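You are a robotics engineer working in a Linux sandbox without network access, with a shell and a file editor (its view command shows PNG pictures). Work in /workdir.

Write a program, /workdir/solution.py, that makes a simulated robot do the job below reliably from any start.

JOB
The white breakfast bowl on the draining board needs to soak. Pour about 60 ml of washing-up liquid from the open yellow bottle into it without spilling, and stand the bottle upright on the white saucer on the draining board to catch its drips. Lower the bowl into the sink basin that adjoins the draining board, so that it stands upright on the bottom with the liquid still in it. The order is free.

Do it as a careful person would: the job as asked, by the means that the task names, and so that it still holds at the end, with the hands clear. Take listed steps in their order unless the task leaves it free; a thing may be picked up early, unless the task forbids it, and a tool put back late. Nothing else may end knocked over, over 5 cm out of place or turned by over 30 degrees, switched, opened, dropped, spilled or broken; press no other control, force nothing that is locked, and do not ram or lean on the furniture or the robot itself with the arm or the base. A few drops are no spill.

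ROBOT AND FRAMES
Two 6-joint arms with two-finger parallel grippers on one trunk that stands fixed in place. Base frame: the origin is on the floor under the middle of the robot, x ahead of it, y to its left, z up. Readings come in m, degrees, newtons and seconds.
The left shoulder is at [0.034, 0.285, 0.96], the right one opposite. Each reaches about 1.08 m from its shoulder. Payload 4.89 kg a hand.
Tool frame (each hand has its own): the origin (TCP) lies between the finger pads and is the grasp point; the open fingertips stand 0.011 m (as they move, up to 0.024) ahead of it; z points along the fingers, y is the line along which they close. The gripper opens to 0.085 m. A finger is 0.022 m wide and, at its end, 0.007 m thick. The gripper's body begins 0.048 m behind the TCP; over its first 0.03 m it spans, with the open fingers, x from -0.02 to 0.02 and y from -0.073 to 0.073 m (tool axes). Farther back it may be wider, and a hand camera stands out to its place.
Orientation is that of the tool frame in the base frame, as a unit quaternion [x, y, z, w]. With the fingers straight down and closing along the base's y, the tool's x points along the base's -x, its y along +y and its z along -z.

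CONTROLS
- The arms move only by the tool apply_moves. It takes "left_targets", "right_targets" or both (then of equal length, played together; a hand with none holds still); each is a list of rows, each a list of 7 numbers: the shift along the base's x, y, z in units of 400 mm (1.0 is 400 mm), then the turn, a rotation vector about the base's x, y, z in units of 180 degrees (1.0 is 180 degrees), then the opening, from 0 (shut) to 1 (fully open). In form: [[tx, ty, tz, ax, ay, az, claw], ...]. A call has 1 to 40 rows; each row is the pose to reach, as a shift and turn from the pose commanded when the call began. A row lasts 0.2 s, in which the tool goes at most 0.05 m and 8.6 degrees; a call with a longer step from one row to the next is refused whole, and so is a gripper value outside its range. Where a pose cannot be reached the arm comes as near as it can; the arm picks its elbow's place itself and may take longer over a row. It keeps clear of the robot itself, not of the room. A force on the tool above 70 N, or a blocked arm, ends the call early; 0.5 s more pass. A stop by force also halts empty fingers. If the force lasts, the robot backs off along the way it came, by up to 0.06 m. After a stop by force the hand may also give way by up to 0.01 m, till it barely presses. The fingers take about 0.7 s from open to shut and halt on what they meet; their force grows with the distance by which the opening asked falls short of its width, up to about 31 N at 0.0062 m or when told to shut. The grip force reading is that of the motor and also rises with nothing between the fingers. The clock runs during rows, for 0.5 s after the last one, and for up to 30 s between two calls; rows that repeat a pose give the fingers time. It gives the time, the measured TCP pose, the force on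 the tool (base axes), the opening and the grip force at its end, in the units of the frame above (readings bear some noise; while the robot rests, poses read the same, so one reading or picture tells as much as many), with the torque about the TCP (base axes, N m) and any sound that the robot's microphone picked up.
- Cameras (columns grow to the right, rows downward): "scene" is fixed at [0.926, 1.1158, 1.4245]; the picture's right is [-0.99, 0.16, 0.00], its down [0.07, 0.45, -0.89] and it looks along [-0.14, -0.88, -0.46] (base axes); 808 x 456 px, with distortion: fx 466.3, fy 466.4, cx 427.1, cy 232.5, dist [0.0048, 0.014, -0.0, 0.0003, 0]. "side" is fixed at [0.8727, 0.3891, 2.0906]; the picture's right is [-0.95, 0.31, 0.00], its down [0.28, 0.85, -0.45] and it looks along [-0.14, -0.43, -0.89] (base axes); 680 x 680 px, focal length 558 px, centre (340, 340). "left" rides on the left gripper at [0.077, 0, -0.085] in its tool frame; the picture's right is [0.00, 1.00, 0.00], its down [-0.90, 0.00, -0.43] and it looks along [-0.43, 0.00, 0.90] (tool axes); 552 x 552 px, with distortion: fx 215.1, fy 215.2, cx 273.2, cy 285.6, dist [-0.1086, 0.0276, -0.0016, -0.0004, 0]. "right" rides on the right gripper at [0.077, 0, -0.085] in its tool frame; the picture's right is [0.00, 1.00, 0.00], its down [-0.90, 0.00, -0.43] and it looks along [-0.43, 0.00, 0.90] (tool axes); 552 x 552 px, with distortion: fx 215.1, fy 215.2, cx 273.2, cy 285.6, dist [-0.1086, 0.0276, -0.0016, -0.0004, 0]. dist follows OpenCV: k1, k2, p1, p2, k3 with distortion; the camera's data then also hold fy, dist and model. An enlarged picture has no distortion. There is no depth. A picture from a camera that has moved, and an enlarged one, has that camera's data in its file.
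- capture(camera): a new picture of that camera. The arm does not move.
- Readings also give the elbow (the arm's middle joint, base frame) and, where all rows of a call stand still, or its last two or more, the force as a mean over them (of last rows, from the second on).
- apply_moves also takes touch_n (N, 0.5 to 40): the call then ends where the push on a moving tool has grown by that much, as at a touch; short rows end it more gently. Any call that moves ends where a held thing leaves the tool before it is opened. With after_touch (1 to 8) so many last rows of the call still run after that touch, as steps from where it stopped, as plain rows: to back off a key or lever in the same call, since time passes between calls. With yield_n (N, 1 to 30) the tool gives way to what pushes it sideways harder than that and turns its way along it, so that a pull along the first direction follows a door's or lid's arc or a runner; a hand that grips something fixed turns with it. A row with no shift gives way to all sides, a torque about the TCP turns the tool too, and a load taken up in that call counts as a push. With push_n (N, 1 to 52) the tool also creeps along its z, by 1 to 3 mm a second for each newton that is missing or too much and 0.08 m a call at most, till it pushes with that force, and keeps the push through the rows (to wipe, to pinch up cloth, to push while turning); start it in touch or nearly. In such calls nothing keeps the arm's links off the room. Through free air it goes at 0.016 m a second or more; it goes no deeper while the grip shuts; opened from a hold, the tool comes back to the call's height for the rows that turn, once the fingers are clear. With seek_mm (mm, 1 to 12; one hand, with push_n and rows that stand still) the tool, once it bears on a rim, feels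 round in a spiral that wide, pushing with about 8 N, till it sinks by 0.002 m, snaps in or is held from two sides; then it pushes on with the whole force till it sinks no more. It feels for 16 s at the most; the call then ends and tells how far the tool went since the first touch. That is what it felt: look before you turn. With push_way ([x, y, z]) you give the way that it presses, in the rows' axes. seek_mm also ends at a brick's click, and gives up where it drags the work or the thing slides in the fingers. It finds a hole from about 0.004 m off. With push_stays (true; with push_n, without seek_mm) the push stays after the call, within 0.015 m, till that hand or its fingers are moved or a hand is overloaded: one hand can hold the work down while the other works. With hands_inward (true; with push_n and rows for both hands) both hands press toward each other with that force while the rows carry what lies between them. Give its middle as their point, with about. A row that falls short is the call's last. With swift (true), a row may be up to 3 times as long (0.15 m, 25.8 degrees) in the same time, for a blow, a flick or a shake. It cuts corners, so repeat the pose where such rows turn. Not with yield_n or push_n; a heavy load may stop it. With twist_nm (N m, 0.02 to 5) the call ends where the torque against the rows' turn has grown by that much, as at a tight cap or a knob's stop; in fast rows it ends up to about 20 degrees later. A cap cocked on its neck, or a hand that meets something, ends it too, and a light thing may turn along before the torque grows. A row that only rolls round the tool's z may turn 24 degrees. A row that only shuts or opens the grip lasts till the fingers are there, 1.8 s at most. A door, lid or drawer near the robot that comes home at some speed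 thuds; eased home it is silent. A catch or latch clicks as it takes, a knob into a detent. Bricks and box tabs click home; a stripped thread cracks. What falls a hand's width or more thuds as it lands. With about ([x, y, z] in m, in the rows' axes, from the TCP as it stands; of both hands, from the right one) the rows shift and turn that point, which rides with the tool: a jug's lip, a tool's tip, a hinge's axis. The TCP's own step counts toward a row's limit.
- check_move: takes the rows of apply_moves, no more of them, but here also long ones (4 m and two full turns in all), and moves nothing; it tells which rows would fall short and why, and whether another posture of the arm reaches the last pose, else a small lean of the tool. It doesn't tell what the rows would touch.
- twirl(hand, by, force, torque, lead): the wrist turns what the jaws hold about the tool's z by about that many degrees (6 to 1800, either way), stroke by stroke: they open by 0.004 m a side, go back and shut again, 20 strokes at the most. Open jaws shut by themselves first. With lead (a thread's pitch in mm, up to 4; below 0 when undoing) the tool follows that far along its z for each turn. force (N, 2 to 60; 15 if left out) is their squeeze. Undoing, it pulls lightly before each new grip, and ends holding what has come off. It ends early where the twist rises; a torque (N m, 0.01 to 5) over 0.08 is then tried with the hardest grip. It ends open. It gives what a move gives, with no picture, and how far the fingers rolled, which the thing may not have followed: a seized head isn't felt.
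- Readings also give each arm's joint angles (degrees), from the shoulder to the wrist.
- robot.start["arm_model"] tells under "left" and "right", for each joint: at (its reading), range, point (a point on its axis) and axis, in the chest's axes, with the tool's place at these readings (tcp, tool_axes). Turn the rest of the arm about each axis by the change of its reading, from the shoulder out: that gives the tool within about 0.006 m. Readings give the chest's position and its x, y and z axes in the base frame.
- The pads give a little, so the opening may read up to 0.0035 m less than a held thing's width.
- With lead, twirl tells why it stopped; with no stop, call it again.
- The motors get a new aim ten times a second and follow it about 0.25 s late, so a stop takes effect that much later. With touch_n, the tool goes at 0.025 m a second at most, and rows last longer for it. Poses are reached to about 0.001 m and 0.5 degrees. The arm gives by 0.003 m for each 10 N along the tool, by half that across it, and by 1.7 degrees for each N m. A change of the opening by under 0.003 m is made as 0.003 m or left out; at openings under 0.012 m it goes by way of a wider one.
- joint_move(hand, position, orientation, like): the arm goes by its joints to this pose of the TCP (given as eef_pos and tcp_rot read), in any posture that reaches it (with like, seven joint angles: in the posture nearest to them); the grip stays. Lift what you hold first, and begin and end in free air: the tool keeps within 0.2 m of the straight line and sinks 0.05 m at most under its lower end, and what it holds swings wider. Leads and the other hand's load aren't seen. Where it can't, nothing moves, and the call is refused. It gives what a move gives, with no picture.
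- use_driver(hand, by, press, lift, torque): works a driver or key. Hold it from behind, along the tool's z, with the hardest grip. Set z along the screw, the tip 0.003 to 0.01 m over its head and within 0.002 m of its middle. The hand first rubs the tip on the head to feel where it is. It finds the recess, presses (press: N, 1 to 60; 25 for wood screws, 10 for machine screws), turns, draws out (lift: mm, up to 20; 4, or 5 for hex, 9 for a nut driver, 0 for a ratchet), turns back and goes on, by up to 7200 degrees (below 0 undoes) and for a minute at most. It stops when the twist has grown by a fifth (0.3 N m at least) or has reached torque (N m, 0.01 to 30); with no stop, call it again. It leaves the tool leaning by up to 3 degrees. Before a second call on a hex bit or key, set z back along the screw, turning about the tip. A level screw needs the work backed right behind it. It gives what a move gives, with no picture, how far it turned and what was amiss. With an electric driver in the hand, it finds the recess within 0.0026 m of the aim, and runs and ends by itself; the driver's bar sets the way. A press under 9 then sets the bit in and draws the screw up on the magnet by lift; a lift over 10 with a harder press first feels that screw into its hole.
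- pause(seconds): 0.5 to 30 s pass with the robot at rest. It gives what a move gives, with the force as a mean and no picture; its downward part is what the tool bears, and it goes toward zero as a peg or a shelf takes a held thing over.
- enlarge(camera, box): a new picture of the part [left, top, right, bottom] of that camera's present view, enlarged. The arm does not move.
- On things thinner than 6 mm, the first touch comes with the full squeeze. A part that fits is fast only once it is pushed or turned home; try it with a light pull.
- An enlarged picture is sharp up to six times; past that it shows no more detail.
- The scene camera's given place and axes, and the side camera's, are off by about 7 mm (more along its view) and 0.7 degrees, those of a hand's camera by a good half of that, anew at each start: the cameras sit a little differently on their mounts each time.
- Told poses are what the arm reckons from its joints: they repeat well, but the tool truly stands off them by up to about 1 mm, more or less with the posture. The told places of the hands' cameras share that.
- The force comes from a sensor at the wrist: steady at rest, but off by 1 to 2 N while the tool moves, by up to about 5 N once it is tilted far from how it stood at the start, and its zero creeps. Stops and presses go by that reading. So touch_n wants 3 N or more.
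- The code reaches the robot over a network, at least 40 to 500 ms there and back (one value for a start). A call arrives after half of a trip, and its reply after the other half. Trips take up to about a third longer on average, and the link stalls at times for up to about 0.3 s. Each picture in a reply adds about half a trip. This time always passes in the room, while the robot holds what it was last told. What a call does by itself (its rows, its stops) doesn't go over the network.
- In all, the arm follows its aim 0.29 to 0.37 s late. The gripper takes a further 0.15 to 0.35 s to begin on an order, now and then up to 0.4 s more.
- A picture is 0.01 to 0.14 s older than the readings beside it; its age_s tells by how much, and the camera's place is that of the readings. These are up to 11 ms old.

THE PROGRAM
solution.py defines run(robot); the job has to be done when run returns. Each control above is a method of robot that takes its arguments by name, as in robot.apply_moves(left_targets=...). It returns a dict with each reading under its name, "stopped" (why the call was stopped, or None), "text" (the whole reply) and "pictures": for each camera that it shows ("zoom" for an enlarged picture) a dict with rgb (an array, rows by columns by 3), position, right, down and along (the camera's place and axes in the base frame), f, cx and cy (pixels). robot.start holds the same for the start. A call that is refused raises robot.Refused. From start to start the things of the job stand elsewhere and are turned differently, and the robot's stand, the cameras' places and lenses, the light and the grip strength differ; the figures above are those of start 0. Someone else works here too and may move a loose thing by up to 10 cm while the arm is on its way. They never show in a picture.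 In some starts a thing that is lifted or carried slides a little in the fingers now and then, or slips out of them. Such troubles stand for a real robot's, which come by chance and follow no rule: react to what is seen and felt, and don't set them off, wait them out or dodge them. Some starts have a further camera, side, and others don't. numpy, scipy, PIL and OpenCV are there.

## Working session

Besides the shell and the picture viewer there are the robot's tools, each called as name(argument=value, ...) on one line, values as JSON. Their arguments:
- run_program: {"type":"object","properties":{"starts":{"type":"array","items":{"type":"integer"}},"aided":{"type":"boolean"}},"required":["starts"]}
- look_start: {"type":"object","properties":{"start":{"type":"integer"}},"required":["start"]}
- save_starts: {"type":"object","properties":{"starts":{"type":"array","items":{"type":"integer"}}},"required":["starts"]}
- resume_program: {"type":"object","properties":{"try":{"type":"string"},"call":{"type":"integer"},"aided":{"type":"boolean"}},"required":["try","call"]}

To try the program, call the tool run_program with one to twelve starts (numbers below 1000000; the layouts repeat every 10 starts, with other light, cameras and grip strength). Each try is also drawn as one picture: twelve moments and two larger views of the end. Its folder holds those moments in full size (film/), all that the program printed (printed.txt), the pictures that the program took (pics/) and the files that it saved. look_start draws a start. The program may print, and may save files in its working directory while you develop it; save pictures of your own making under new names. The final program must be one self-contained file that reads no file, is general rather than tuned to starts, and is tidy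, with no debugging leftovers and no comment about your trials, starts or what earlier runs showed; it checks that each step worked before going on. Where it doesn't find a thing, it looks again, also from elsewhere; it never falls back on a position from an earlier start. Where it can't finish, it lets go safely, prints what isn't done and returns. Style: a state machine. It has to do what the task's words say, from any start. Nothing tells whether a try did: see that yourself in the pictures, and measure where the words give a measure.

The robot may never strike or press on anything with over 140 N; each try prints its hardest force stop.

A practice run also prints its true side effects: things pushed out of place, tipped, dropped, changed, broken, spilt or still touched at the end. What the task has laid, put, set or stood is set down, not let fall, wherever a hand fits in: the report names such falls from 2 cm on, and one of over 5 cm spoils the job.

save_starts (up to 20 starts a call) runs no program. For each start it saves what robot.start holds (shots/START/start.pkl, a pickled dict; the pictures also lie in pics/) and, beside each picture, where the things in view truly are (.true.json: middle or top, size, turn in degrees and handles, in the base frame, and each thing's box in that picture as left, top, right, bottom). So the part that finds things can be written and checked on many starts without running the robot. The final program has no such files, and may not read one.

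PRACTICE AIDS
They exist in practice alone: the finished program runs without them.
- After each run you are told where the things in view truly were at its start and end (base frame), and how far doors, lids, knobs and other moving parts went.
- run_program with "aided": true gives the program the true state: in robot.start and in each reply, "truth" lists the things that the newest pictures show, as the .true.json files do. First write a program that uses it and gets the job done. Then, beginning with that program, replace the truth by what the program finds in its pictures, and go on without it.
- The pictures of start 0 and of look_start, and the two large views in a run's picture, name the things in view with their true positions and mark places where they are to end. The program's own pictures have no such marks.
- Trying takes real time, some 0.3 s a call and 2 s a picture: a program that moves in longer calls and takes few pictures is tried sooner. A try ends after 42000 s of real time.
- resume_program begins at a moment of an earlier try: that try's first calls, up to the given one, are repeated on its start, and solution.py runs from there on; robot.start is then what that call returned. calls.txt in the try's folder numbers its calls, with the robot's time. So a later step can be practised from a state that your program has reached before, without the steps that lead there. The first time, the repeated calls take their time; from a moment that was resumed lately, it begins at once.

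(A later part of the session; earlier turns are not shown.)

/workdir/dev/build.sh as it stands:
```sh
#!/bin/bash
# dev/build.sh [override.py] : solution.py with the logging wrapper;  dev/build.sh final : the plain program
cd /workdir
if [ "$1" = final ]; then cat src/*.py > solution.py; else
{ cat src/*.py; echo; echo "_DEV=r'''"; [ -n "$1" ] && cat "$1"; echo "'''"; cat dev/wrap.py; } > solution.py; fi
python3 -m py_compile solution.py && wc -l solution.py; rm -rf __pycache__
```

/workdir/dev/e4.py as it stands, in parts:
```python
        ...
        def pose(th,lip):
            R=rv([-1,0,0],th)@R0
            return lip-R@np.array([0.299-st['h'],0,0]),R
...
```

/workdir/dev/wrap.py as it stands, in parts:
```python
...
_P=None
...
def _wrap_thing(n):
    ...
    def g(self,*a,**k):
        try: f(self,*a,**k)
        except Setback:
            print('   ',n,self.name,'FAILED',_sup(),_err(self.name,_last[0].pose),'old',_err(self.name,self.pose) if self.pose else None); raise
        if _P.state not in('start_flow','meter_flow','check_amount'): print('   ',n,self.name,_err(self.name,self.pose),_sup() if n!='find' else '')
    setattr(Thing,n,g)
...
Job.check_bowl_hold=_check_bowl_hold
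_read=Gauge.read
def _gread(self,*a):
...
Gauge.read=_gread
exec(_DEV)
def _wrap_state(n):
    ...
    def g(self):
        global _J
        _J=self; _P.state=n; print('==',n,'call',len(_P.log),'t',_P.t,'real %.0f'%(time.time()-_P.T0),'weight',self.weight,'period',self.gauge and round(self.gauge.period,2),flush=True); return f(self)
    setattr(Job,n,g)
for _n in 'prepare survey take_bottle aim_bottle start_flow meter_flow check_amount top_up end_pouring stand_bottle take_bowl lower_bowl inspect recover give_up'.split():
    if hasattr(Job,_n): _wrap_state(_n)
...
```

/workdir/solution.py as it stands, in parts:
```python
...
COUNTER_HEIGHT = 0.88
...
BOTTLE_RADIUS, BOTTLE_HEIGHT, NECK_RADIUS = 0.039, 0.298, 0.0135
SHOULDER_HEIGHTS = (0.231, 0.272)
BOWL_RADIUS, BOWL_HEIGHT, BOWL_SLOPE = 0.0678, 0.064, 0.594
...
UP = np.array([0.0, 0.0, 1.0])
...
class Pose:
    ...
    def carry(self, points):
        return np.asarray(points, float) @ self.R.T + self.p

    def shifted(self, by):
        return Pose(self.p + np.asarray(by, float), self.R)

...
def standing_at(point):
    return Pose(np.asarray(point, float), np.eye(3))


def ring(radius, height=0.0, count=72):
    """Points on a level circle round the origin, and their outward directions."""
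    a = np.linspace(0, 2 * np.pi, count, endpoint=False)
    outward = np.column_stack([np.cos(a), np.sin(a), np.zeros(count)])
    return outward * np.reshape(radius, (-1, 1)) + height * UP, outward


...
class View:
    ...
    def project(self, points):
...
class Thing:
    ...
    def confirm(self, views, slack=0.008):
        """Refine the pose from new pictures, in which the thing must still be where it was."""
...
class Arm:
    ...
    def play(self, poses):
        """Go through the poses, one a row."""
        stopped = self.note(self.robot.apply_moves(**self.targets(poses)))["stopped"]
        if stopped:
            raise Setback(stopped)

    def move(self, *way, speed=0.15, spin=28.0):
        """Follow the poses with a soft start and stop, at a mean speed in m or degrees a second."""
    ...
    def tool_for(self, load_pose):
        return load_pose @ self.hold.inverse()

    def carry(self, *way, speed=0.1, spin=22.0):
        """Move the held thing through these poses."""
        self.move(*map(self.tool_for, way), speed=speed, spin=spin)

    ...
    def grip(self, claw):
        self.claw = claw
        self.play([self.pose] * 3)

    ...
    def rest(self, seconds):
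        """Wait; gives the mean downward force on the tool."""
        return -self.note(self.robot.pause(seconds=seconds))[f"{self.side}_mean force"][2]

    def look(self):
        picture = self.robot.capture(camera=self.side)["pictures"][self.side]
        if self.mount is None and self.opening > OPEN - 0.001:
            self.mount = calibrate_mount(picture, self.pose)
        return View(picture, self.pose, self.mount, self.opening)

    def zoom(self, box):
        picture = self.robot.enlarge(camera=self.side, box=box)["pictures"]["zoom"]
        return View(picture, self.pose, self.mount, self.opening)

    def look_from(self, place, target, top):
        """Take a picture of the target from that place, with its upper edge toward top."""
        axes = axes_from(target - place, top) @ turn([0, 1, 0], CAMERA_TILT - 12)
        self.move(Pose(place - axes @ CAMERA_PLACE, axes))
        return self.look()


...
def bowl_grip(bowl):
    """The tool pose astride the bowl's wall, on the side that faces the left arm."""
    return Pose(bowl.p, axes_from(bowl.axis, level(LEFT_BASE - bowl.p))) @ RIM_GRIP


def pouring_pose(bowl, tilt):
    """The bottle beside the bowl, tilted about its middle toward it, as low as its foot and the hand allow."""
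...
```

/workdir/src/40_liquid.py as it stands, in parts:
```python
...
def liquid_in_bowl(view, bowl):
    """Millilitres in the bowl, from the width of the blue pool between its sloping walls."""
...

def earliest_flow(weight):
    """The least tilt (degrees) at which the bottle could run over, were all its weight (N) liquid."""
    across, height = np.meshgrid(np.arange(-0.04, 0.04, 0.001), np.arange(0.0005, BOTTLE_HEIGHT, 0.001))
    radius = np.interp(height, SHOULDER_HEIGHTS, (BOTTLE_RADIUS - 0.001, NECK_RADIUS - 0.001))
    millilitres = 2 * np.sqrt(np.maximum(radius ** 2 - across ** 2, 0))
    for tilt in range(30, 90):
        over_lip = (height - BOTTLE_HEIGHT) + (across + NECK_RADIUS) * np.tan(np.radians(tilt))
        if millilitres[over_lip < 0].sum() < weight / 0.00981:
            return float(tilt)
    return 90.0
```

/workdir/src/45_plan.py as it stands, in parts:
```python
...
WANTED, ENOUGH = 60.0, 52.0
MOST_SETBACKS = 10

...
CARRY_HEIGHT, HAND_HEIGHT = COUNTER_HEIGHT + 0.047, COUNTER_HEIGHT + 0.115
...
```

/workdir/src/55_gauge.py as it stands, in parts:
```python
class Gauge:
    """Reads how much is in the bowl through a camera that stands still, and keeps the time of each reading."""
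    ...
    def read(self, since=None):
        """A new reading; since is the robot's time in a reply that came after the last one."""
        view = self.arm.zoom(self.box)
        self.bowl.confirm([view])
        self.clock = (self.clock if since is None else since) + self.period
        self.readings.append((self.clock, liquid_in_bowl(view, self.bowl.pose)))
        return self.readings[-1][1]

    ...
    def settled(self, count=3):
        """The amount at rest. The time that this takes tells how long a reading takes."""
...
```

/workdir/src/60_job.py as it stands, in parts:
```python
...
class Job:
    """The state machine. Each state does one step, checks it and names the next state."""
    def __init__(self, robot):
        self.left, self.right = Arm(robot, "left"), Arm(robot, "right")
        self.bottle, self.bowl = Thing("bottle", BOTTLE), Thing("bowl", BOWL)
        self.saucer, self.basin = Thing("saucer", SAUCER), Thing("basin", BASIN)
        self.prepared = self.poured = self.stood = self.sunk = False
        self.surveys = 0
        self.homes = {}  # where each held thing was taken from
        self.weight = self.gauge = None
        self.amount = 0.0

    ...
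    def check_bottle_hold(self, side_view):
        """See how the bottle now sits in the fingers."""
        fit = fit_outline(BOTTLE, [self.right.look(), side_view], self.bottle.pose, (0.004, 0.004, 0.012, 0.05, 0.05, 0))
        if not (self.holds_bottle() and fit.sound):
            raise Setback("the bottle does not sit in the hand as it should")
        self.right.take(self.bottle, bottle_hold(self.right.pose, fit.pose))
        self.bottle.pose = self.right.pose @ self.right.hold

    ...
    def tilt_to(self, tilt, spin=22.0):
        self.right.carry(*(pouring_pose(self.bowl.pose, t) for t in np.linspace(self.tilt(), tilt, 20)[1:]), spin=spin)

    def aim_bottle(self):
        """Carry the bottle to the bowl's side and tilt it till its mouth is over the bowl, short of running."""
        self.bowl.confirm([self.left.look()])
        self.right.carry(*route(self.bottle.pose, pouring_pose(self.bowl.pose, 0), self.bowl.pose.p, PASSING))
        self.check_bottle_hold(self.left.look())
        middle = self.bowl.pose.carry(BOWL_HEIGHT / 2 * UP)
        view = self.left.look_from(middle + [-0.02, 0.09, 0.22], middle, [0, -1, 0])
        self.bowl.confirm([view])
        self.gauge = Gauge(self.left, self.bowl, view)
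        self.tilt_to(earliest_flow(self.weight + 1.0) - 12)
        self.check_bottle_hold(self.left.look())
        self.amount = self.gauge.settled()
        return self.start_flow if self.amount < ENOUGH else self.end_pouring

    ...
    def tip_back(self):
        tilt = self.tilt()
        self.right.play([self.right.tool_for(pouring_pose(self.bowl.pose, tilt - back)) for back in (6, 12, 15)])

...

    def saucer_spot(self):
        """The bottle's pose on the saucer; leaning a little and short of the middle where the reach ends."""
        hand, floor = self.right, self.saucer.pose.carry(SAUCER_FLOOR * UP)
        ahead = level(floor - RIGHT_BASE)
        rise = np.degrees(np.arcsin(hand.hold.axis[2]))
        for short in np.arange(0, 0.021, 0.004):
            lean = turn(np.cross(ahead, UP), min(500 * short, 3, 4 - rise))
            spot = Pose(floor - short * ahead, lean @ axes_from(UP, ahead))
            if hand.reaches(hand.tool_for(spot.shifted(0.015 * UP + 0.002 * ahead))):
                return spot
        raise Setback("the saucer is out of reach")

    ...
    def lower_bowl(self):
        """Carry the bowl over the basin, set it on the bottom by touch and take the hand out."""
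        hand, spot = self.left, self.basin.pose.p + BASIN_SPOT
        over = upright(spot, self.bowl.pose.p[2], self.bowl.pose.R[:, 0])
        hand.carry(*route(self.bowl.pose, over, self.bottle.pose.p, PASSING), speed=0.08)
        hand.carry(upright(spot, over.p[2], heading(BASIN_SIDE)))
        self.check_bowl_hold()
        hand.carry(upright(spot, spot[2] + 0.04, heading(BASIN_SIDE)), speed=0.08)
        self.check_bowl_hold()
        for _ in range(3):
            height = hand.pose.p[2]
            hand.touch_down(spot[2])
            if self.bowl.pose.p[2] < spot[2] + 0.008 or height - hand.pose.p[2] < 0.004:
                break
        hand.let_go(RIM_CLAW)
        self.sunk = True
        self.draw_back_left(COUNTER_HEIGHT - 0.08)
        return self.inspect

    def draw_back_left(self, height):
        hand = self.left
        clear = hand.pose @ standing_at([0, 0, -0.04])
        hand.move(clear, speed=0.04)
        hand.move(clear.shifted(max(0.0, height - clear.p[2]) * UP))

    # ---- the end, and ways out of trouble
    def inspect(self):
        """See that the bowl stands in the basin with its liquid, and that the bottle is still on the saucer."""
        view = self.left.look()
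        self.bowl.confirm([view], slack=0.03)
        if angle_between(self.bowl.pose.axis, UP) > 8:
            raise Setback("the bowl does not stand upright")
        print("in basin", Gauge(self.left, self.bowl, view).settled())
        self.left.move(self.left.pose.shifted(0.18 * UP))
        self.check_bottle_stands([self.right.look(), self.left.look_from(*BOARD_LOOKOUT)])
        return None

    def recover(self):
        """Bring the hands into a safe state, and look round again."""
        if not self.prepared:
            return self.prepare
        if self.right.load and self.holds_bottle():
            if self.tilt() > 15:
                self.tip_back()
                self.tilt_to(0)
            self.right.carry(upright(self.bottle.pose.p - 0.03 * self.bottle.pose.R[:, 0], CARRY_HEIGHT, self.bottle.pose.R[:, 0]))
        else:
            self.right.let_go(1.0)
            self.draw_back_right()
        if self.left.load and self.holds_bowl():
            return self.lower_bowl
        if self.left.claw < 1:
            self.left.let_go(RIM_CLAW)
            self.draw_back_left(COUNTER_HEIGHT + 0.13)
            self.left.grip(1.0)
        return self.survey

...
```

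```bash
cd /workdir
python3 - <<'E'
s=open('src/40_liquid.py').read()
a=s.index('def earliest_flow'); 
s=s[:a]+'''def brimming_tilt(weight):
    """The tilt (degrees) at which the liquid would reach the lip, were all the bottle's weight (N) liquid."""
    across, height = np.meshgrid(np.arange(-0.04, 0.04, 0.001), np.arange(0.0005, BOTTLE_HEIGHT, 0.001))
    radius = np.interp(height, SHOULDER_HEIGHTS, (BOTTLE_RADIUS - 0.001, NECK_RADIUS - 0.001))
    millilitres = 2 * np.sqrt(np.maximum(radius ** 2 - across ** 2, 0))
    tilts = np.radians(np.arange(92, 30, -2))
    below_lip = [millilitres[(height - BOTTLE_HEIGHT) * np.cos(tilt) + (across + NECK_RADIUS) * np.sin(tilt) < 0].sum()
                 for tilt in tilts]
    return float(np.degrees(np.interp(weight / 0.00981, below_lip, tilts)))


def measure_bowl(arm, bowl):
    """Millilitres in the standing bowl, from enlarged pictures of the arm's camera."""
    view = arm.look()
    bowl.confirm([view])
    pixels = view.project(bowl.pose.carry(ring(BOWL_RADIUS + 0.01, BOWL_HEIGHT)[0]))
    middle, half = (pixels.min(0) + pixels.max(0)) / 2, np.ptp(pixels, axis=0).max() / 2
    view = arm.zoom(np.clip(np.r_[middle - half, middle + half], 0, len(view.rgb)).astype(int).tolist())
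    bowl.confirm([view])
    return liquid_in_bowl(view, bowl.pose)


'''
open('src/40_liquid.py','w').write(s)
s=open('src/60_job.py').read()
a=s.index('        view = self.left.look_from(middle + [-0.02'); b=s.index('    def saucer_spot')
s=s[:a]+'''        self.bowl.confirm([self.left.look_from(middle + [-0.02, 0.09, 0.22], middle, [0, -1, 0])])
        if self.dip is None:
            self.dip = brimming_tilt(self.weight) + FIRST_DIP
        self.tilt_to(self.dip - DIP_DEPTH)
        self.check_bottle_hold(self.left.look())
        self.amount = measure_bowl(self.left, self.bowl)
        return self.pour if self.amount < ENOUGH else self.end_pouring

    def pour(self):
        """Dip the bottle's mouth for a moment, measure what came out and choose the next dip's tilt."""
        return self.end_pouring

    def end_pouring(self):
        self.poured = True
        self.tilt_to(0)
        return self.stand_bottle

'''+s[b:]
s=s.replace("self.weight = self.gauge = None","self.weight = self.dip = None")
s=s.replace('''        print("in basin", Gauge(self.left, self.bowl, view).settled())
        self.left.move(self.left.pose.shifted(0.18 * UP))
''','''        print("in basin", measure_bowl(self.left, self.bowl))
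        self.clear_left()
''')
s=s.replace('''        self.draw_back_left(COUNTER_HEIGHT - 0.08)
        return self.inspect

    def draw_back_left(self, height):
        hand = self.left
        clear = hand.pose @ standing_at([0, 0, -0.04])
        hand.move(clear, speed=0.04)
        hand.move(clear.shifted(max(0.0, height - clear.p[2]) * UP))
''','''        self.draw_back_left()
        return self.inspect

    def draw_back_left(self):
        """Off the bowl's wall along the fingers, then straight up."""
        hand = self.left
        hand.move(hand.pose @ standing_at([0, 0, -0.04]), speed=0.04)
        hand.move(hand.pose.shifted(0.14 * UP))

    def clear_left(self):
        """Straight up out of the basin, then turned so that the arm has room to go anywhere."""
        hand = self.left
        high = np.r_[hand.pose.p[:2], max(hand.pose.p[2], HAND_HEIGHT)]
        hand.move(Pose(high, hand.pose.R))
        hand.claw = 1.0
        hand.move(Pose(high, bowl_grip(standing_at(high)).R))
''')
s=s.replace('''            self.draw_back_left(COUNTER_HEIGHT + 0.13)
            self.left.grip(1.0)
''','''            self.draw_back_left()
            self.clear_left()
''')
s=s.replace("                self.tip_back()\n","")
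open('src/60_job.py','w').write(s)
s=open('src/45_plan.py').read()
s=s.replace("MOST_SETBACKS = 10","FIRST_DIP, DIP_DEPTH = 1.5, 12.0\nMOST_SETBACKS = 10")
open('src/45_plan.py','w').write(s)
s=open('dev/wrap.py').read()
a=s.index('_read=Gauge.read'); b=s.index('exec(_DEV)')
s=s[:a]+s[b:]
s=s.replace(",'period',self.gauge and round(self.gauge.period,2)","").replace("not in('start_flow','meter_flow','check_amount')","!='pour'").replace("start_flow meter_flow check_amount top_up","pour")
s=s.replace("'weight',self.weight","'weight %.2f'%(self.weight or 0)")
open('dev/wrap.py','w').write(s)
E
rm src/55_gauge.py
cat > dev/dry.py <<'E'
def _dry(self):
    self.amount=60
    return self.end_pouring
Job.pour=_dry
E
cat > dev/x2.py <<'E'
import os,re
_START=int(re.findall(r'start(\d+)',os.getcwd())[-1])
_RISE,_HOLD,_GAIN=[(6,3,10),(4,2,8),(8,6,16)][_START%3]
def _pour(self):
    print('VARIANT',_RISE,_HOLD,'weight %.2f brim %.2f'%(self.weight,brimming_tilt(self.weight)))
    for want in (60,105):
        while self.amount<want-3 and self.dip<110:
            t0=self.tilt(); s=np.linspace(0,1,_RISE+1)[1:]; s=s*s*(3-2*s)
            tilts=np.r_[t0+(self.dip-t0)*s,[self.dip]*_HOLD,self.dip-DIP_DEPTH*np.array([0.35,0.8,1,1,1,1,1])]
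            self.right.play([self.right.tool_for(pouring_pose(self.bowl.pose,t)) for t in tilts]); dt=_P.dt
            a=measure_bowl(self.left,self.bowl); a2=a
            if a>self.amount+0.5: a2=measure_bowl(self.left,self.bowl)
            dose=a2-self.amount; self.amount=a2
            print('DIP call %d from %.2f peak %.2f back %.2f dose %.1f total %.1f (first %.1f) real %.0f'%(len(_P.log),t0,self.dip,self.tilt(),dose,a2,a,dt),flush=True)
            missing=(want if self.amount<want-3 else want+45)-self.amount
            nxt=missing if missing<12 else min(25,max(10,0.65*missing))
            self.dip+= min(1.5,nxt/_GAIN) if dose<1 else (nxt-dose)/_GAIN+dose/55
    return self.end_pouring
Job.pour=_pour
E
sed -i 's/if dt>8+4\*(s.t-t0) and n!=.enlarge.:/if dt>8+4*(s.t-t0) and s.state!="pour":/' dev/wrap.py
dev/build.sh dev/x2.py; python3 -c "
import os; os.makedirs('/tmp/start1',exist_ok=True); s=open('solution.py').read(); os.chdir('/tmp/start1'); exec(s); print([(w,round(brimming_tilt(w),1)) for w in (3,4,5,6,7,8,9,10)])"
```

```text
1033 solution.py
[(3, 90.1), (4, 88.2), (5, 86.4), (6, 84.7), (7, 82.8), (8, 80.8), (9, 78.1), (10, 73.1)]
```

run_program(starts=[41,42,43,44,45,46,47,48,49], aided=true)

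```text
start 41: the program ran to its end; ended at 271 s after 169 calls; force stops 0; side effects: none; picture: runs/013_start41/film.png
truly, at the start (base frame, m): washing-up liquid bottle middle [0.701, -0.257, 1.03], turned 79.0 degrees; breakfast bowl middle [0.733, -0.097, 0.914], turned 25.0 degrees; saucer middle [0.999, -0.219, 0.89], turned 104.0 degrees; right sink bowl top [0.885, 0.365, 0.56], turned -90.0 degrees
truly, at the end (base frame, m): washing-up liquid bottle middle [0.991, -0.214, 1.038], turned 77.0 degrees; breakfast bowl middle [0.796, 0.303, 0.592], turned -82.0 degrees; saucer middle [0.999, -0.219, 0.89], turned 104.0 degrees; right sink bowl top [0.885, 0.365, 0.56], turned -90.0 degrees; sink cold tap middle [1.208, 0.625, 0.942], turned to -0.0 degrees (shut 0.0, open 120.0)
truly, parts that move: sink cold tap turns from 0 (shut) to 120 (open) degrees: -0 at the start, -0 to -0 on the way, -0 at the end
 approached as far as the arm can: row 2 (row 2: joint 3 at its end (1 is at the shoulder); short by 0.007 m and 0.0 degrees)']
recover: the left hand does not get where it should
== recover call 137 t 223.6 real 2888 weight 5.95
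   note 141 ['left hand out of reach, approached as far as the arm can: row 2 (row 2: joint 3 at its end (1 is at the shoulder); short by 0.007 m and 0.0 degrees)']
recover: the left hand does not get where it should
== recover call 141 t 229.6 real 2899 weight 5.95
   note 145 ['left hand out of reach, approached as far as the arm can: row 2 (row 2: joint 3 at its end (1 is at the shoulder); short by 0.007 m and 0.0 degrees)']
recover: the left hand does not get where it should
== recover call 145 t 235.6 real 2910 weight 5.95
   note 149 ['left hand out of reach, approached as far as the arm can: row 2 (row 2: joint 3 at its end (1 is at the shoulder); short by 0.007 m and 0.0 degrees)']
recover: the left hand does not get where it should
== recover call 149 t 241.5 real 2921 weight 5.95
   note 153 ['left hand out of reach, approached as far as the arm can: row 2 (row 2: joint 3 at its end (1 is at the shoulder); short by 0.007 m and 0.0 degrees)']
recover: the left hand does not get where it should
== recover call 153 t 247.5 real 2932 weight 5.95
   note 157 ['left hand out of reach, approached as far as the arm can: row 2 (row 2: joint 3 at its end (1 is at the shoulder); short by 0.007 m and 0.0 degrees)']
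recover: the left hand does not get where it should
== recover call 157 t 253.5 real 2943 weight 5.95
   note 161 ['left hand out of reach, approached as far as the arm can: row 2 (row 2: joint 3 at its end (1 is at the shoulder); short by 0.007 m and 0.0 degrees)']
recover: the left hand does not get where it should
== recover call 161 t 259.4 real 2954 weight 5.95
   note 165 ['left hand out of reach, approached as far as the arm can: row 2 (row 2: joint 3 at its end (1 is at the shoulder); short by 0.007 m and 0.0 degrees)']
recover: the left hand does not get where it should
== recover call 165 t 265.4 real 2965 weight 5.95
   note 169 ['left hand out of reach, approached as far as the arm can: row 2 (row 2: joint 3 at its end (1 is at the shoulder); short by 0.007 m and 0.0 degrees)']
recover: the left hand does not get where it should
== give_up call 169 t 271.3 real 2974 weight 5.95
done: about 60 ml poured into the bowl (108 ml measured)
done: bottle stood on the saucer
done: bowl lowered into the basin
real 2974

start 42: the program ran to its end; ended at 234 s after 172 calls; force stops 0; side effects: none; picture: runs/013_start42/film.png
truly, at the start (base frame, m): washing-up liquid bottle middle [0.791, -0.27, 1.029], turned -5.0 degrees; breakfast bowl middle [0.726, -0.137, 0.914], turned 4.0 degrees; saucer middle [0.942, -0.116, 0.888], turned -172.0 degrees; right sink bowl top [0.885, 0.365, 0.56], turned -90.0 degrees
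truly, at the end (base frame, m): washing-up liquid bottle middle [0.943, -0.114, 1.037], turned 3.0 degrees; breakfast bowl middle [0.796, 0.296, 0.592], turned -90.0 degrees; saucer middle [0.942, -0.116, 0.888], turned -172.0 degrees; right sink bowl top [0.885, 0.365, 0.56], turned -90.0 degrees; sink standpipe middle [1.242, 0.217, 1.016], turned -90.0 degrees; sink standpipe middle [1.242, 0.15, 1.016], turned -90.0 degrees
 approached as far as the arm can: row 2 (row 2: joint 3 at its end (1 is at the shoulder); short by 0.007 m and 0.0 degrees)']
recover: the left hand does not get where it should
== recover call 140 t 191.7 real 2598 weight 5.57
   note 144 ['left hand out of reach, approached as far as the arm can: row 2 (row 2: joint 3 at its end (1 is at the shoulder); short by 0.007 m and 0.0 degrees)']
recover: the left hand does not get where it should
== recover call 144 t 196.9 real 2607 weight 5.57
   note 148 ['left hand out of reach, approached as far as the arm can: row 2 (row 2: joint 3 at its end (1 is at the shoulder); short by 0.007 m and 0.0 degrees)']
recover: the left hand does not get where it should
== recover call 148 t 202.2 real 2614 weight 5.57
   note 152 ['left hand out of reach, approached as far as the arm can: row 2 (row 2: joint 3 at its end (1 is at the shoulder); short by 0.007 m and 0.0 degrees)']
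recover: the left hand does not get where it should
== recover call 152 t 207.4 real 2622 weight 5.57
   note 156 ['left hand out of reach, approached as far as the arm can: row 2 (row 2: joint 3 at its end (1 is at the shoulder); short by 0.007 m and 0.0 degrees)']
recover: the left hand does not get where it should
== recover call 156 t 212.6 real 2630 weight 5.57
   note 160 ['left hand out of reach, approached as far as the arm can: row 2 (row 2: joint 3 at its end (1 is at the shoulder); short by 0.007 m and 0.0 degrees)']
recover: the left hand does not get where it should
== recover call 160 t 217.8 real 2638 weight 5.57
   note 164 ['left hand out of reach, approached as far as the arm can: row 2 (row 2: joint 3 at its end (1 is at the shoulder); short by 0.007 m and 0.0 degrees)']
recover: the left hand does not get where it should
== recover call 164 t 223.0 real 2645 weight 5.57
   note 168 ['left hand out of reach, approached as far as the arm can: row 2 (row 2: joint 3 at its end (1 is at the shoulder); short by 0.007 m and 0.0 degrees)']
recover: the left hand does not get where it should
== recover call 168 t 228.2 real 2653 weight 5.57
   note 172 ['left hand out of reach, approached as far as the arm can: row 2 (row 2: joint 3 at its end (1 is at the shoulder); short by 0.007 m and 0.0 degrees)']
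recover: the left hand does not get where it should
== give_up call 172 t 233.4 real 2661 weight 5.57
done: about 60 ml poured into the bowl (113 ml measured)
done: bottle stood on the saucer
done: bowl lowered into the basin
real 2661

start 43: the program ran to its end; ended at 266 s after 171 calls; force stops 0; side effects: none; picture: runs/013_start43/film.png
truly, at the start (base frame, m): washing-up liquid bottle middle [0.911, -0.429, 1.031], turned 170.0 degrees; breakfast bowl middle [0.724, -0.108, 0.914], turned -58.0 degrees; saucer middle [0.997, -0.202, 0.89], turned 82.0 degrees; right sink bowl top [0.885, 0.315, 0.56], turned -90.0 degrees
truly, at the end (base frame, m): washing-up liquid bottle middle [0.991, -0.2, 1.038], turned 178.0 degrees; breakfast bowl middle [0.795, 0.247, 0.592], turned -159.0 degrees; saucer middle [0.997, -0.202, 0.89], turned 82.0 degrees; right sink bowl top [0.885, 0.315, 0.56], turned -90.0 degrees; sink cold tap middle [1.208, 0.575, 0.942], turned to -0.0 degrees (shut 0.0, open 120.0)
truly, parts that move: sink tap spout turns from -75 (shut) to 75 (open) degrees: -24 at the start, -24 to -24 on the way, -24 at the end; sink cold tap turns from 0 (shut) to 120 (open) degrees: -0 at the start, -0 to -0 on the way, -0 at the end
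, approached as far as the arm can: row 6 (row 6: joint 3 at its end (1 is at the shoulder); short by 0.01 m and 0.0 degrees)']
inspect: the left hand does not get where it should
== recover call 139 t 216.9 real 2603 weight 5.70
   note 143 ['left hand out of reach, approached as far as the arm can: row 2 (row 2: joint 3 at its end (1 is at the shoulder); short by 0.007 m and 0.0 degrees)']
recover: the left hand does not get where it should
== recover call 143 t 223.4 real 2616 weight 5.70
   note 147 ['left hand out of reach, approached as far as the arm can: row 2 (row 2: joint 3 at its end (1 is at the shoulder); short by 0.007 m and 0.0 degrees)']
recover: the left hand does not get where it should
== recover call 147 t 229.5 real 2625 weight 5.70
   note 151 ['left hand out of reach, approached as far as the arm can: row 2 (row 2: joint 3 at its end (1 is at the shoulder); short by 0.007 m and 0.0 degrees)']
recover: the left hand does not get where it should
== recover call 151 t 235.6 real 2635 weight 5.70
   note 155 ['left hand out of reach, approached as far as the arm can: row 2 (row 2: joint 3 at its end (1 is at the shoulder); short by 0.007 m and 0.0 degrees)']
recover: the left hand does not get where it should
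== recover call 155 t 241.7 real 2644 weight 5.70
   note 159 ['left hand out of reach, approached as far as the arm can: row 2 (row 2: joint 3 at its end (1 is at the shoulder); short by 0.007 m and 0.0 degrees)']
recover: the left hand does not get where it should
== recover call 159 t 247.9 real 2654 weight 5.70
   note 163 ['left hand out of reach, approached as far as the arm can: row 2 (row 2: joint 3 at its end (1 is at the shoulder); short by 0.007 m and 0.0 degrees)']
recover: the left hand does not get where it should
== recover call 163 t 254.0 real 2663 weight 5.70
   note 167 ['left hand out of reach, approached as far as the arm can: row 2 (row 2: joint 3 at its end (1 is at the shoulder); short by 0.007 m and 0.0 degrees)']
recover: the left hand does not get where it should
== recover call 167 t 260.2 real 2673 weight 5.70
   note 171 ['left hand out of reach, approached as far as the arm can: row 2 (row 2: joint 3 at its end (1 is at the shoulder); short by 0.007 m and 0.0 degrees)']
recover: the left hand does not get where it should
== give_up call 171 t 266.4 real 2683 weight 5.70
done: about 60 ml poured into the bowl (113 ml measured)
done: bottle stood on the saucer
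done: bowl lowered into the basin
real 2683

start 44: the program ran to its end; ended at 229 s after 167 calls; force stops 0; side effects: none; picture: runs/013_start44/film.png
truly, at the start (base frame, m): washing-up liquid bottle middle [0.784, -0.221, 1.029], turned 53.0 degrees; breakfast bowl middle [0.787, -0.012, 0.912], turned -143.0 degrees; saucer middle [0.989, -0.165, 0.889], turned 53.0 degrees; right sink bowl top [0.885, 0.365, 0.56], turned -90.0 degrees
truly, at the end (base frame, m): washing-up liquid bottle middle [0.983, -0.16, 1.038], turned 59.0 degrees; breakfast bowl middle [0.795, 0.296, 0.592], turned 105.0 degrees; saucer middle [0.989, -0.165, 0.889], turned 53.0 degrees; right sink bowl top [0.885, 0.365, 0.56], turned -90.0 degrees; sink cold tap middle [1.208, 0.625, 0.942], turned to -0.0 degrees (shut 0.0, open 120.0)
truly, parts that move: sink cold tap turns from 0 (shut) to 120 (open) degrees: -0 at the start, -0 to -0 on the way, -0 at the end
, approached as far as the arm can: row 6 (row 6: joint 3 at its end (1 is at the shoulder); short by 0.01 m and 0.0 degrees)']
inspect: the left hand does not get where it should
== recover call 135 t 188.5 real 2764 weight 5.70
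   note 139 ['left hand out of reach, approached as far as the arm can: row 2 (row 2: joint 3 at its end (1 is at the shoulder); short by 0.007 m and 0.0 degrees)']
recover: the left hand does not get where it should
== recover call 139 t 193.9 real 2773 weight 5.70
   note 143 ['left hand out of reach, approached as far as the arm can: row 2 (row 2: joint 3 at its end (1 is at the shoulder); short by 0.007 m and 0.0 degrees)']
recover: the left hand does not get where it should
== recover call 143 t 198.9 real 2781 weight 5.70
   note 147 ['left hand out of reach, approached as far as the arm can: row 2 (row 2: joint 3 at its end (1 is at the shoulder); short by 0.007 m and 0.0 degrees)']
recover: the left hand does not get where it should
== recover call 147 t 204.0 real 2789 weight 5.70
   note 151 ['left hand out of reach, approached as far as the arm can: row 2 (row 2: joint 3 at its end (1 is at the shoulder); short by 0.007 m and 0.0 degrees)']
recover: the left hand does not get where it should
== recover call 151 t 209.0 real 2797 weight 5.70
   note 155 ['left hand out of reach, approached as far as the arm can: row 2 (row 2: joint 3 at its end (1 is at the shoulder); short by 0.007 m and 0.0 degrees)']
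recover: the left hand does not get where it should
== recover call 155 t 214.0 real 2806 weight 5.70
   note 159 ['left hand out of reach, approached as far as the arm can: row 2 (row 2: joint 3 at its end (1 is at the shoulder); short by 0.007 m and 0.0 degrees)']
recover: the left hand does not get where it should
== recover call 159 t 219.0 real 2815 weight 5.70
   note 163 ['left hand out of reach, approached as far as the arm can: row 2 (row 2: joint 3 at its end (1 is at the shoulder); short by 0.007 m and 0.0 degrees)']
recover: the left hand does not get where it should
== recover call 163 t 224.0 real 2825 weight 5.70
   note 167 ['left hand out of reach, approached as far as the arm can: row 2 (row 2: joint 3 at its end (1 is at the shoulder); short by 0.007 m and 0.0 degrees)']
recover: the left hand does not get where it should
== give_up call 167 t 229.0 real 2833 weight 5.70
done: about 60 ml poured into the bowl (103 ml measured)
done: bottle stood on the saucer
done: bowl lowered into the basin
real 2833

start 45: the program ran to its end; ended at 270 s after 167 calls; force stops 0; side effects: none; picture: runs/013_start45/film.png
truly, at the start (base frame, m): washing-up liquid bottle middle [0.747, -0.262, 1.031], turned -53.0 degrees; breakfast bowl middle [0.683, -0.033, 0.912], turned -30.0 degrees; saucer middle [0.96, 0.036, 0.888], turned -125.0 degrees; right sink bowl top [0.885, 0.415, 0.56], turned -90.0 degrees
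truly, at the end (base frame, m): washing-up liquid bottle middle [0.96, 0.038, 1.037], turned -40.0 degrees; breakfast bowl middle [0.797, 0.357, 0.592], turned -127.0 degrees; saucer middle [0.96, 0.036, 0.888], turned -125.0 degrees; right sink bowl top [0.885, 0.415, 0.56], turned -90.0 degrees; sink cold tap middle [1.208, 0.675, 0.942], turned to -0.0 degrees (shut 0.0, open 120.0)
truly, parts that move: sink cold tap turns from 0 (shut) to 120 (open) degrees: -0 at the start, -0 to -0 on the way, -0 at the end
 approached as far as the arm can: row 2 (row 2: joint 3 at its end (1 is at the shoulder); short by 0.007 m and 0.0 degrees)']
recover: the left hand does not get where it should
== recover call 135 t 221.8 real 2696 weight 5.85
   note 139 ['left hand out of reach, approached as far as the arm can: row 2 (row 2: joint 3 at its end (1 is at the shoulder); short by 0.007 m and 0.0 degrees)']
recover: the left hand does not get where it should
== recover call 139 t 227.8 real 2705 weight 5.85
   note 143 ['left hand out of reach, approached as far as the arm can: row 2 (row 2: joint 3 at its end (1 is at the shoulder); short by 0.007 m and 0.0 degrees)']
recover: the left hand does not get where it should
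== recover call 143 t 233.8 real 2715 weight 5.85
   note 147 ['left hand out of reach, approached as far as the arm can: row 2 (row 2: joint 3 at its end (1 is at the shoulder); short by 0.007 m and 0.0 degrees)']
recover: the left hand does not get where it should
== recover call 147 t 239.8 real 2725 weight 5.85
   note 151 ['left hand out of reach, approached as far as the arm can: row 2 (row 2: joint 3 at its end (1 is at the shoulder); short by 0.007 m and 0.0 degrees)']
recover: the left hand does not get where it should
== recover call 151 t 245.8 real 2735 weight 5.85
   note 155 ['left hand out of reach, approached as far as the arm can: row 2 (row 2: joint 3 at its end (1 is at the shoulder); short by 0.007 m and 0.0 degrees)']
recover: the left hand does not get where it should
== recover call 155 t 251.8 real 2745 weight 5.85
   note 159 ['left hand out of reach, approached as far as the arm can: row 2 (row 2: joint 3 at its end (1 is at the shoulder); short by 0.007 m and 0.0 degrees)']
recover: the left hand does not get where it should
== recover call 159 t 257.8 real 2755 weight 5.85
   note 163 ['left hand out of reach, approached as far as the arm can: row 2 (row 2: joint 3 at its end (1 is at the shoulder); short by 0.007 m and 0.0 degrees)']
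recover: the left hand does not get where it should
== recover call 163 t 263.8 real 2766 weight 5.85
   note 167 ['left hand out of reach, approached as far as the arm can: row 2 (row 2: joint 3 at its end (1 is at the shoulder); short by 0.007 m and 0.0 degrees)']
recover: the left hand does not get where it should
== give_up call 167 t 269.8 real 2776 weight 5.85
done: about 60 ml poured into the bowl (105 ml measured)
done: bottle stood on the saucer
done: bowl lowered into the basin
real 2776

start 46: the program ran to its end; ended at 246 s after 167 calls; force stops 0; side effects: none; picture: runs/013_start46/film.png
truly, at the start (base frame, m): washing-up liquid bottle middle [0.697, -0.335, 1.03], turned -38.0 degrees; breakfast bowl middle [0.739, -0.029, 0.914], turned 104.0 degrees; saucer middle [0.973, -0.075, 0.888], turned 63.0 degrees; right sink bowl top [0.885, 0.365, 0.56], turned -90.0 degrees
truly, at the end (base frame, m): washing-up liquid bottle middle [0.974, -0.075, 1.037], turned -24.0 degrees; breakfast bowl middle [0.796, 0.301, 0.592], turned -3.0 degrees; saucer middle [0.973, -0.075, 0.888], turned 63.0 degrees; right sink bowl top [0.885, 0.365, 0.56], turned -90.0 degrees; sink cold tap middle [1.208, 0.625, 0.942], turned to -0.0 degrees (shut 0.0, open 120.0)
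truly, parts that move: sink cold tap turns from 0 (shut) to 120 (open) degrees: -0 at the start, -0 to -0 on the way, -0 at the end
 approached as far as the arm can: row 2 (row 2: joint 3 at its end (1 is at the shoulder); short by 0.007 m and 0.0 degrees)']
recover: the left hand does not get where it should
== recover call 135 t 199.3 real 2589 weight 5.70
   note 139 ['left hand out of reach, approached as far as the arm can: row 2 (row 2: joint 3 at its end (1 is at the shoulder); short by 0.007 m and 0.0 degrees)']
recover: the left hand does not get where it should
== recover call 139 t 205.3 real 2598 weight 5.70
   note 143 ['left hand out of reach, approached as far as the arm can: row 2 (row 2: joint 3 at its end (1 is at the shoulder); short by 0.007 m and 0.0 degrees)']
recover: the left hand does not get where it should
== recover call 143 t 211.1 real 2607 weight 5.70
   note 147 ['left hand out of reach, approached as far as the arm can: row 2 (row 2: joint 3 at its end (1 is at the shoulder); short by 0.007 m and 0.0 degrees)']
recover: the left hand does not get where it should
== recover call 147 t 217.0 real 2615 weight 5.70
   note 151 ['left hand out of reach, approached as far as the arm can: row 2 (row 2: joint 3 at its end (1 is at the shoulder); short by 0.007 m and 0.0 degrees)']
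recover: the left hand does not get where it should
== recover call 151 t 222.9 real 2623 weight 5.70
   note 155 ['left hand out of reach, approached as far as the arm can: row 2 (row 2: joint 3 at its end (1 is at the shoulder); short by 0.007 m and 0.0 degrees)']
recover: the left hand does not get where it should
== recover call 155 t 228.7 real 2632 weight 5.70
   note 159 ['left hand out of reach, approached as far as the arm can: row 2 (row 2: joint 3 at its end (1 is at the shoulder); short by 0.007 m and 0.0 degrees)']
recover: the left hand does not get where it should
== recover call 159 t 234.6 real 2641 weight 5.70
   note 163 ['left hand out of reach, approached as far as the arm can: row 2 (row 2: joint 3 at its end (1 is at the shoulder); short by 0.007 m and 0.0 degrees)']
recover: the left hand does not get where it should
== recover call 163 t 240.5 real 2649 weight 5.70
   note 167 ['left hand out of reach, approached as far as the arm can: row 2 (row 2: joint 3 at its end (1 is at the shoulder); short by 0.007 m and 0.0 degrees)']
recover: the left hand does not get where it should
== give_up call 167 t 246.4 real 2657 weight 5.70
done: about 60 ml poured into the bowl (104 ml measured)
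done: bottle stood on the saucer
done: bowl lowered into the basin
real 2657

start 47: the program ran to its end; ended at 230 s after 164 calls; force stops 0; side effects: none; picture: runs/013_start47/film.png
truly, at the start (base frame, m): washing-up liquid bottle middle [0.783, -0.403, 1.029], turned 96.0 degrees; breakfast bowl middle [0.774, -0.119, 0.913], turned -141.0 degrees; saucer middle [1.009, -0.137, 0.89], turned -34.0 degrees; right sink bowl top [0.885, 0.365, 0.56], turned -90.0 degrees
truly, at the end (base frame, m): washing-up liquid bottle middle [1.004, -0.136, 1.039], turned 112.0 degrees; breakfast bowl middle [0.795, 0.29, 0.592], turned 119.0 degrees; saucer middle [1.009, -0.137, 0.89], turned -34.0 degrees; right sink bowl top [0.885, 0.365, 0.56], turned -90.0 degrees
 approached as far as the arm can: row 2 (row 2: joint 3 at its end (1 is at the shoulder); short by 0.007 m and 0.0 degrees)']
recover: the left hand does not get where it should
== recover call 132 t 188.1 real 2815 weight 6.89
   note 136 ['left hand out of reach, approached as far as the arm can: row 2 (row 2: joint 3 at its end (1 is at the shoulder); short by 0.007 m and 0.0 degrees)']
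recover: the left hand does not get where it should
== recover call 136 t 193.4 real 2824 weight 6.89
   note 140 ['left hand out of reach, approached as far as the arm can: row 2 (row 2: joint 3 at its end (1 is at the shoulder); short by 0.007 m and 0.0 degrees)']
recover: the left hand does not get where it should
== recover call 140 t 198.7 real 2833 weight 6.89
   note 144 ['left hand out of reach, approached as far as the arm can: row 2 (row 2: joint 3 at its end (1 is at the shoulder); short by 0.007 m and 0.0 degrees)']
recover: the left hand does not get where it should
== recover call 144 t 204.0 real 2842 weight 6.89
   note 148 ['left hand out of reach, approached as far as the arm can: row 2 (row 2: joint 3 at its end (1 is at the shoulder); short by 0.007 m and 0.0 degrees)']
recover: the left hand does not get where it should
== recover call 148 t 209.2 real 2851 weight 6.89
   note 152 ['left hand out of reach, approached as far as the arm can: row 2 (row 2: joint 3 at its end (1 is at the shoulder); short by 0.007 m and 0.0 degrees)']
recover: the left hand does not get where it should
== recover call 152 t 214.5 real 2860 weight 6.89
   note 156 ['left hand out of reach, approached as far as the arm can: row 2 (row 2: joint 3 at its end (1 is at the shoulder); short by 0.007 m and 0.0 degrees)']
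recover: the left hand does not get where it should
== recover call 156 t 219.8 real 2868 weight 6.89
   note 160 ['left hand out of reach, approached as far as the arm can: row 2 (row 2: joint 3 at its end (1 is at the shoulder); short by 0.007 m and 0.0 degrees)']
recover: the left hand does not get where it should
== recover call 160 t 225.0 real 2877 weight 6.89
   note 164 ['left hand out of reach, approached as far as the arm can: row 2 (row 2: joint 3 at its end (1 is at the shoulder); short by 0.007 m and 0.0 degrees)']
recover: the left hand does not get where it should
== give_up call 164 t 230.3 real 2885 weight 6.89
done: about 60 ml poured into the bowl (111 ml measured)
done: bottle stood on the saucer
done: bowl lowered into the basin
real 2885

start 48: the program ran to its end; ended at 219 s after 169 calls; force stops 0; side effects: none; picture: runs/013_start48/film.png
truly, at the start (base frame, m): washing-up liquid bottle middle [0.697, -0.326, 1.03], turned -161.0 degrees; breakfast bowl middle [0.761, -0.09, 0.914], turned 80.0 degrees; saucer middle [1.064, -0.105, 0.89], turned -50.0 degrees; right sink bowl top [0.885, 0.365, 0.56], turned -90.0 degrees
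truly, at the end (base frame, m): washing-up liquid bottle middle [1.07, -0.101, 1.038], turned -147.0 degrees; breakfast bowl middle [0.798, 0.295, 0.592], turned -18.0 degrees; saucer middle [1.064, -0.105, 0.89], turned -50.0 degrees; right sink bowl top [0.885, 0.365, 0.56], turned -90.0 degrees
truly, parts that move: sink cold tap turns from 0 (shut) to 120 (open) degrees: -0 at the start, -0 to -0 on the way, -0 at the end
 approached as far as the arm can: row 2 (row 2: joint 3 at its end (1 is at the shoulder); short by 0.007 m and 0.0 degrees)']
recover: the left hand does not get where it should
== recover call 137 t 178.6 real 2609 weight 6.85
   note 141 ['left hand out of reach, approached as far as the arm can: row 2 (row 2: joint 3 at its end (1 is at the shoulder); short by 0.007 m and 0.0 degrees)']
recover: the left hand does not get where it should
== recover call 141 t 183.6 real 2619 weight 6.85
   note 145 ['left hand out of reach, approached as far as the arm can: row 2 (row 2: joint 3 at its end (1 is at the shoulder); short by 0.007 m and 0.0 degrees)']
recover: the left hand does not get where it should
== recover call 145 t 188.7 real 2626 weight 6.85
   note 149 ['left hand out of reach, approached as far as the arm can: row 2 (row 2: joint 3 at its end (1 is at the shoulder); short by 0.007 m and 0.0 degrees)']
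recover: the left hand does not get where it should
== recover call 149 t 193.8 real 2634 weight 6.85
   note 153 ['left hand out of reach, approached as far as the arm can: row 2 (row 2: joint 3 at its end (1 is at the shoulder); short by 0.007 m and 0.0 degrees)']
recover: the left hand does not get where it should
== recover call 153 t 198.9 real 2642 weight 6.85
   note 157 ['left hand out of reach, approached as far as the arm can: row 2 (row 2: joint 3 at its end (1 is at the shoulder); short by 0.007 m and 0.0 degrees)']
recover: the left hand does not get where it should
== recover call 157 t 204.0 real 2650 weight 6.85
   note 161 ['left hand out of reach, approached as far as the arm can: row 2 (row 2: joint 3 at its end (1 is at the shoulder); short by 0.007 m and 0.0 degrees)']
recover: the left hand does not get where it should
== recover call 161 t 209.1 real 2658 weight 6.85
   note 165 ['left hand out of reach, approached as far as the arm can: row 2 (row 2: joint 3 at its end (1 is at the shoulder); short by 0.007 m and 0.0 degrees)']
recover: the left hand does not get where it should
== recover call 165 t 214.2 real 2665 weight 6.85
   note 169 ['left hand out of reach, approached as far as the arm can: row 2 (row 2: joint 3 at its end (1 is at the shoulder); short by 0.007 m and 0.0 degrees)']
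recover: the left hand does not get where it should
== give_up call 169 t 219.3 real 2673 weight 6.85
done: about 60 ml poured into the bowl (104 ml measured)
done: bottle stood on the saucer
done: bowl lowered into the basin
real 2673

start 49: the program ran to its end; ended at 223 s after 172 calls; force stops 0; side effects: none; picture: runs/013_start49/film.png
truly, at the start (base frame, m): washing-up liquid bottle middle [0.761, -0.462, 1.031], turned -145.0 degrees; breakfast bowl middle [0.706, -0.264, 0.913], turned 115.0 degrees; saucer middle [0.954, -0.194, 0.888], turned 45.0 degrees; right sink bowl top [0.885, 0.315, 0.56], turned -90.0 degrees
truly, at the end (base frame, m): washing-up liquid bottle middle [0.956, -0.193, 1.037], turned -122.0 degrees; breakfast bowl middle [0.792, 0.244, 0.592], turned 22.0 degrees; saucer middle [0.954, -0.194, 0.888], turned 45.0 degrees; right sink bowl top [0.885, 0.315, 0.56], turned -90.0 degrees
truly, parts that move: sink tap spout turns from -75 (shut) to 75 (open) degrees: -24 at the start, -24 to -24 on the way, -24 at the end
 approached as far as the arm can: row 2 (row 2: joint 3 at its end (1 is at the shoulder); short by 0.007 m and 0.0 degrees)']
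recover: the left hand does not get where it should
== recover call 140 t 181.7 real 2628 weight 5.45
   note 144 ['left hand out of reach, approached as far as the arm can: row 2 (row 2: joint 3 at its end (1 is at the shoulder); short by 0.007 m and 0.0 degrees)']
recover: the left hand does not get where it should
== recover call 144 t 187.1 real 2637 weight 5.45
   note 148 ['left hand out of reach, approached as far as the arm can: row 2 (row 2: joint 3 at its end (1 is at the shoulder); short by 0.007 m and 0.0 degrees)']
recover: the left hand does not get where it should
== recover call 148 t 192.2 real 2646 weight 5.45
   note 152 ['left hand out of reach, approached as far as the arm can: row 2 (row 2: joint 3 at its end (1 is at the shoulder); short by 0.007 m and 0.0 degrees)']
recover: the left hand does not get where it should
== recover call 152 t 197.3 real 2654 weight 5.45
   note 156 ['left hand out of reach, approached as far as the arm can: row 2 (row 2: joint 3 at its end (1 is at the shoulder); short by 0.007 m and 0.0 degrees)']
recover: the left hand does not get where it should
== recover call 156 t 202.4 real 2661 weight 5.45
   note 160 ['left hand out of reach, approached as far as the arm can: row 2 (row 2: joint 3 at its end (1 is at the shoulder); short by 0.007 m and 0.0 degrees)']
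recover: the left hand does not get where it should
== recover call 160 t 207.5 real 2669 weight 5.45
   note 164 ['left hand out of reach, approached as far as the arm can: row 2 (row 2: joint 3 at its end (1 is at the shoulder); short by 0.007 m and 0.0 degrees)']
recover: the left hand does not get where it should
== recover call 164 t 212.6 real 2676 weight 5.45
   note 168 ['left hand out of reach, approached as far as the arm can: row 2 (row 2: joint 3 at its end (1 is at the shoulder); short by 0.007 m and 0.0 degrees)']
recover: the left hand does not get where it should
== recover call 168 t 217.7 real 2684 weight 5.45
   note 172 ['left hand out of reach, approached as far as the arm can: row 2 (row 2: joint 3 at its end (1 is at the shoulder); short by 0.007 m and 0.0 degrees)']
recover: the left hand does not get where it should
== give_up call 172 t 222.8 real 2692 weight 5.45
done: about 60 ml poured into the bowl (106 ml measured)
done: bottle stood on the saucer
done: bowl lowered into the basin
real 2692
```

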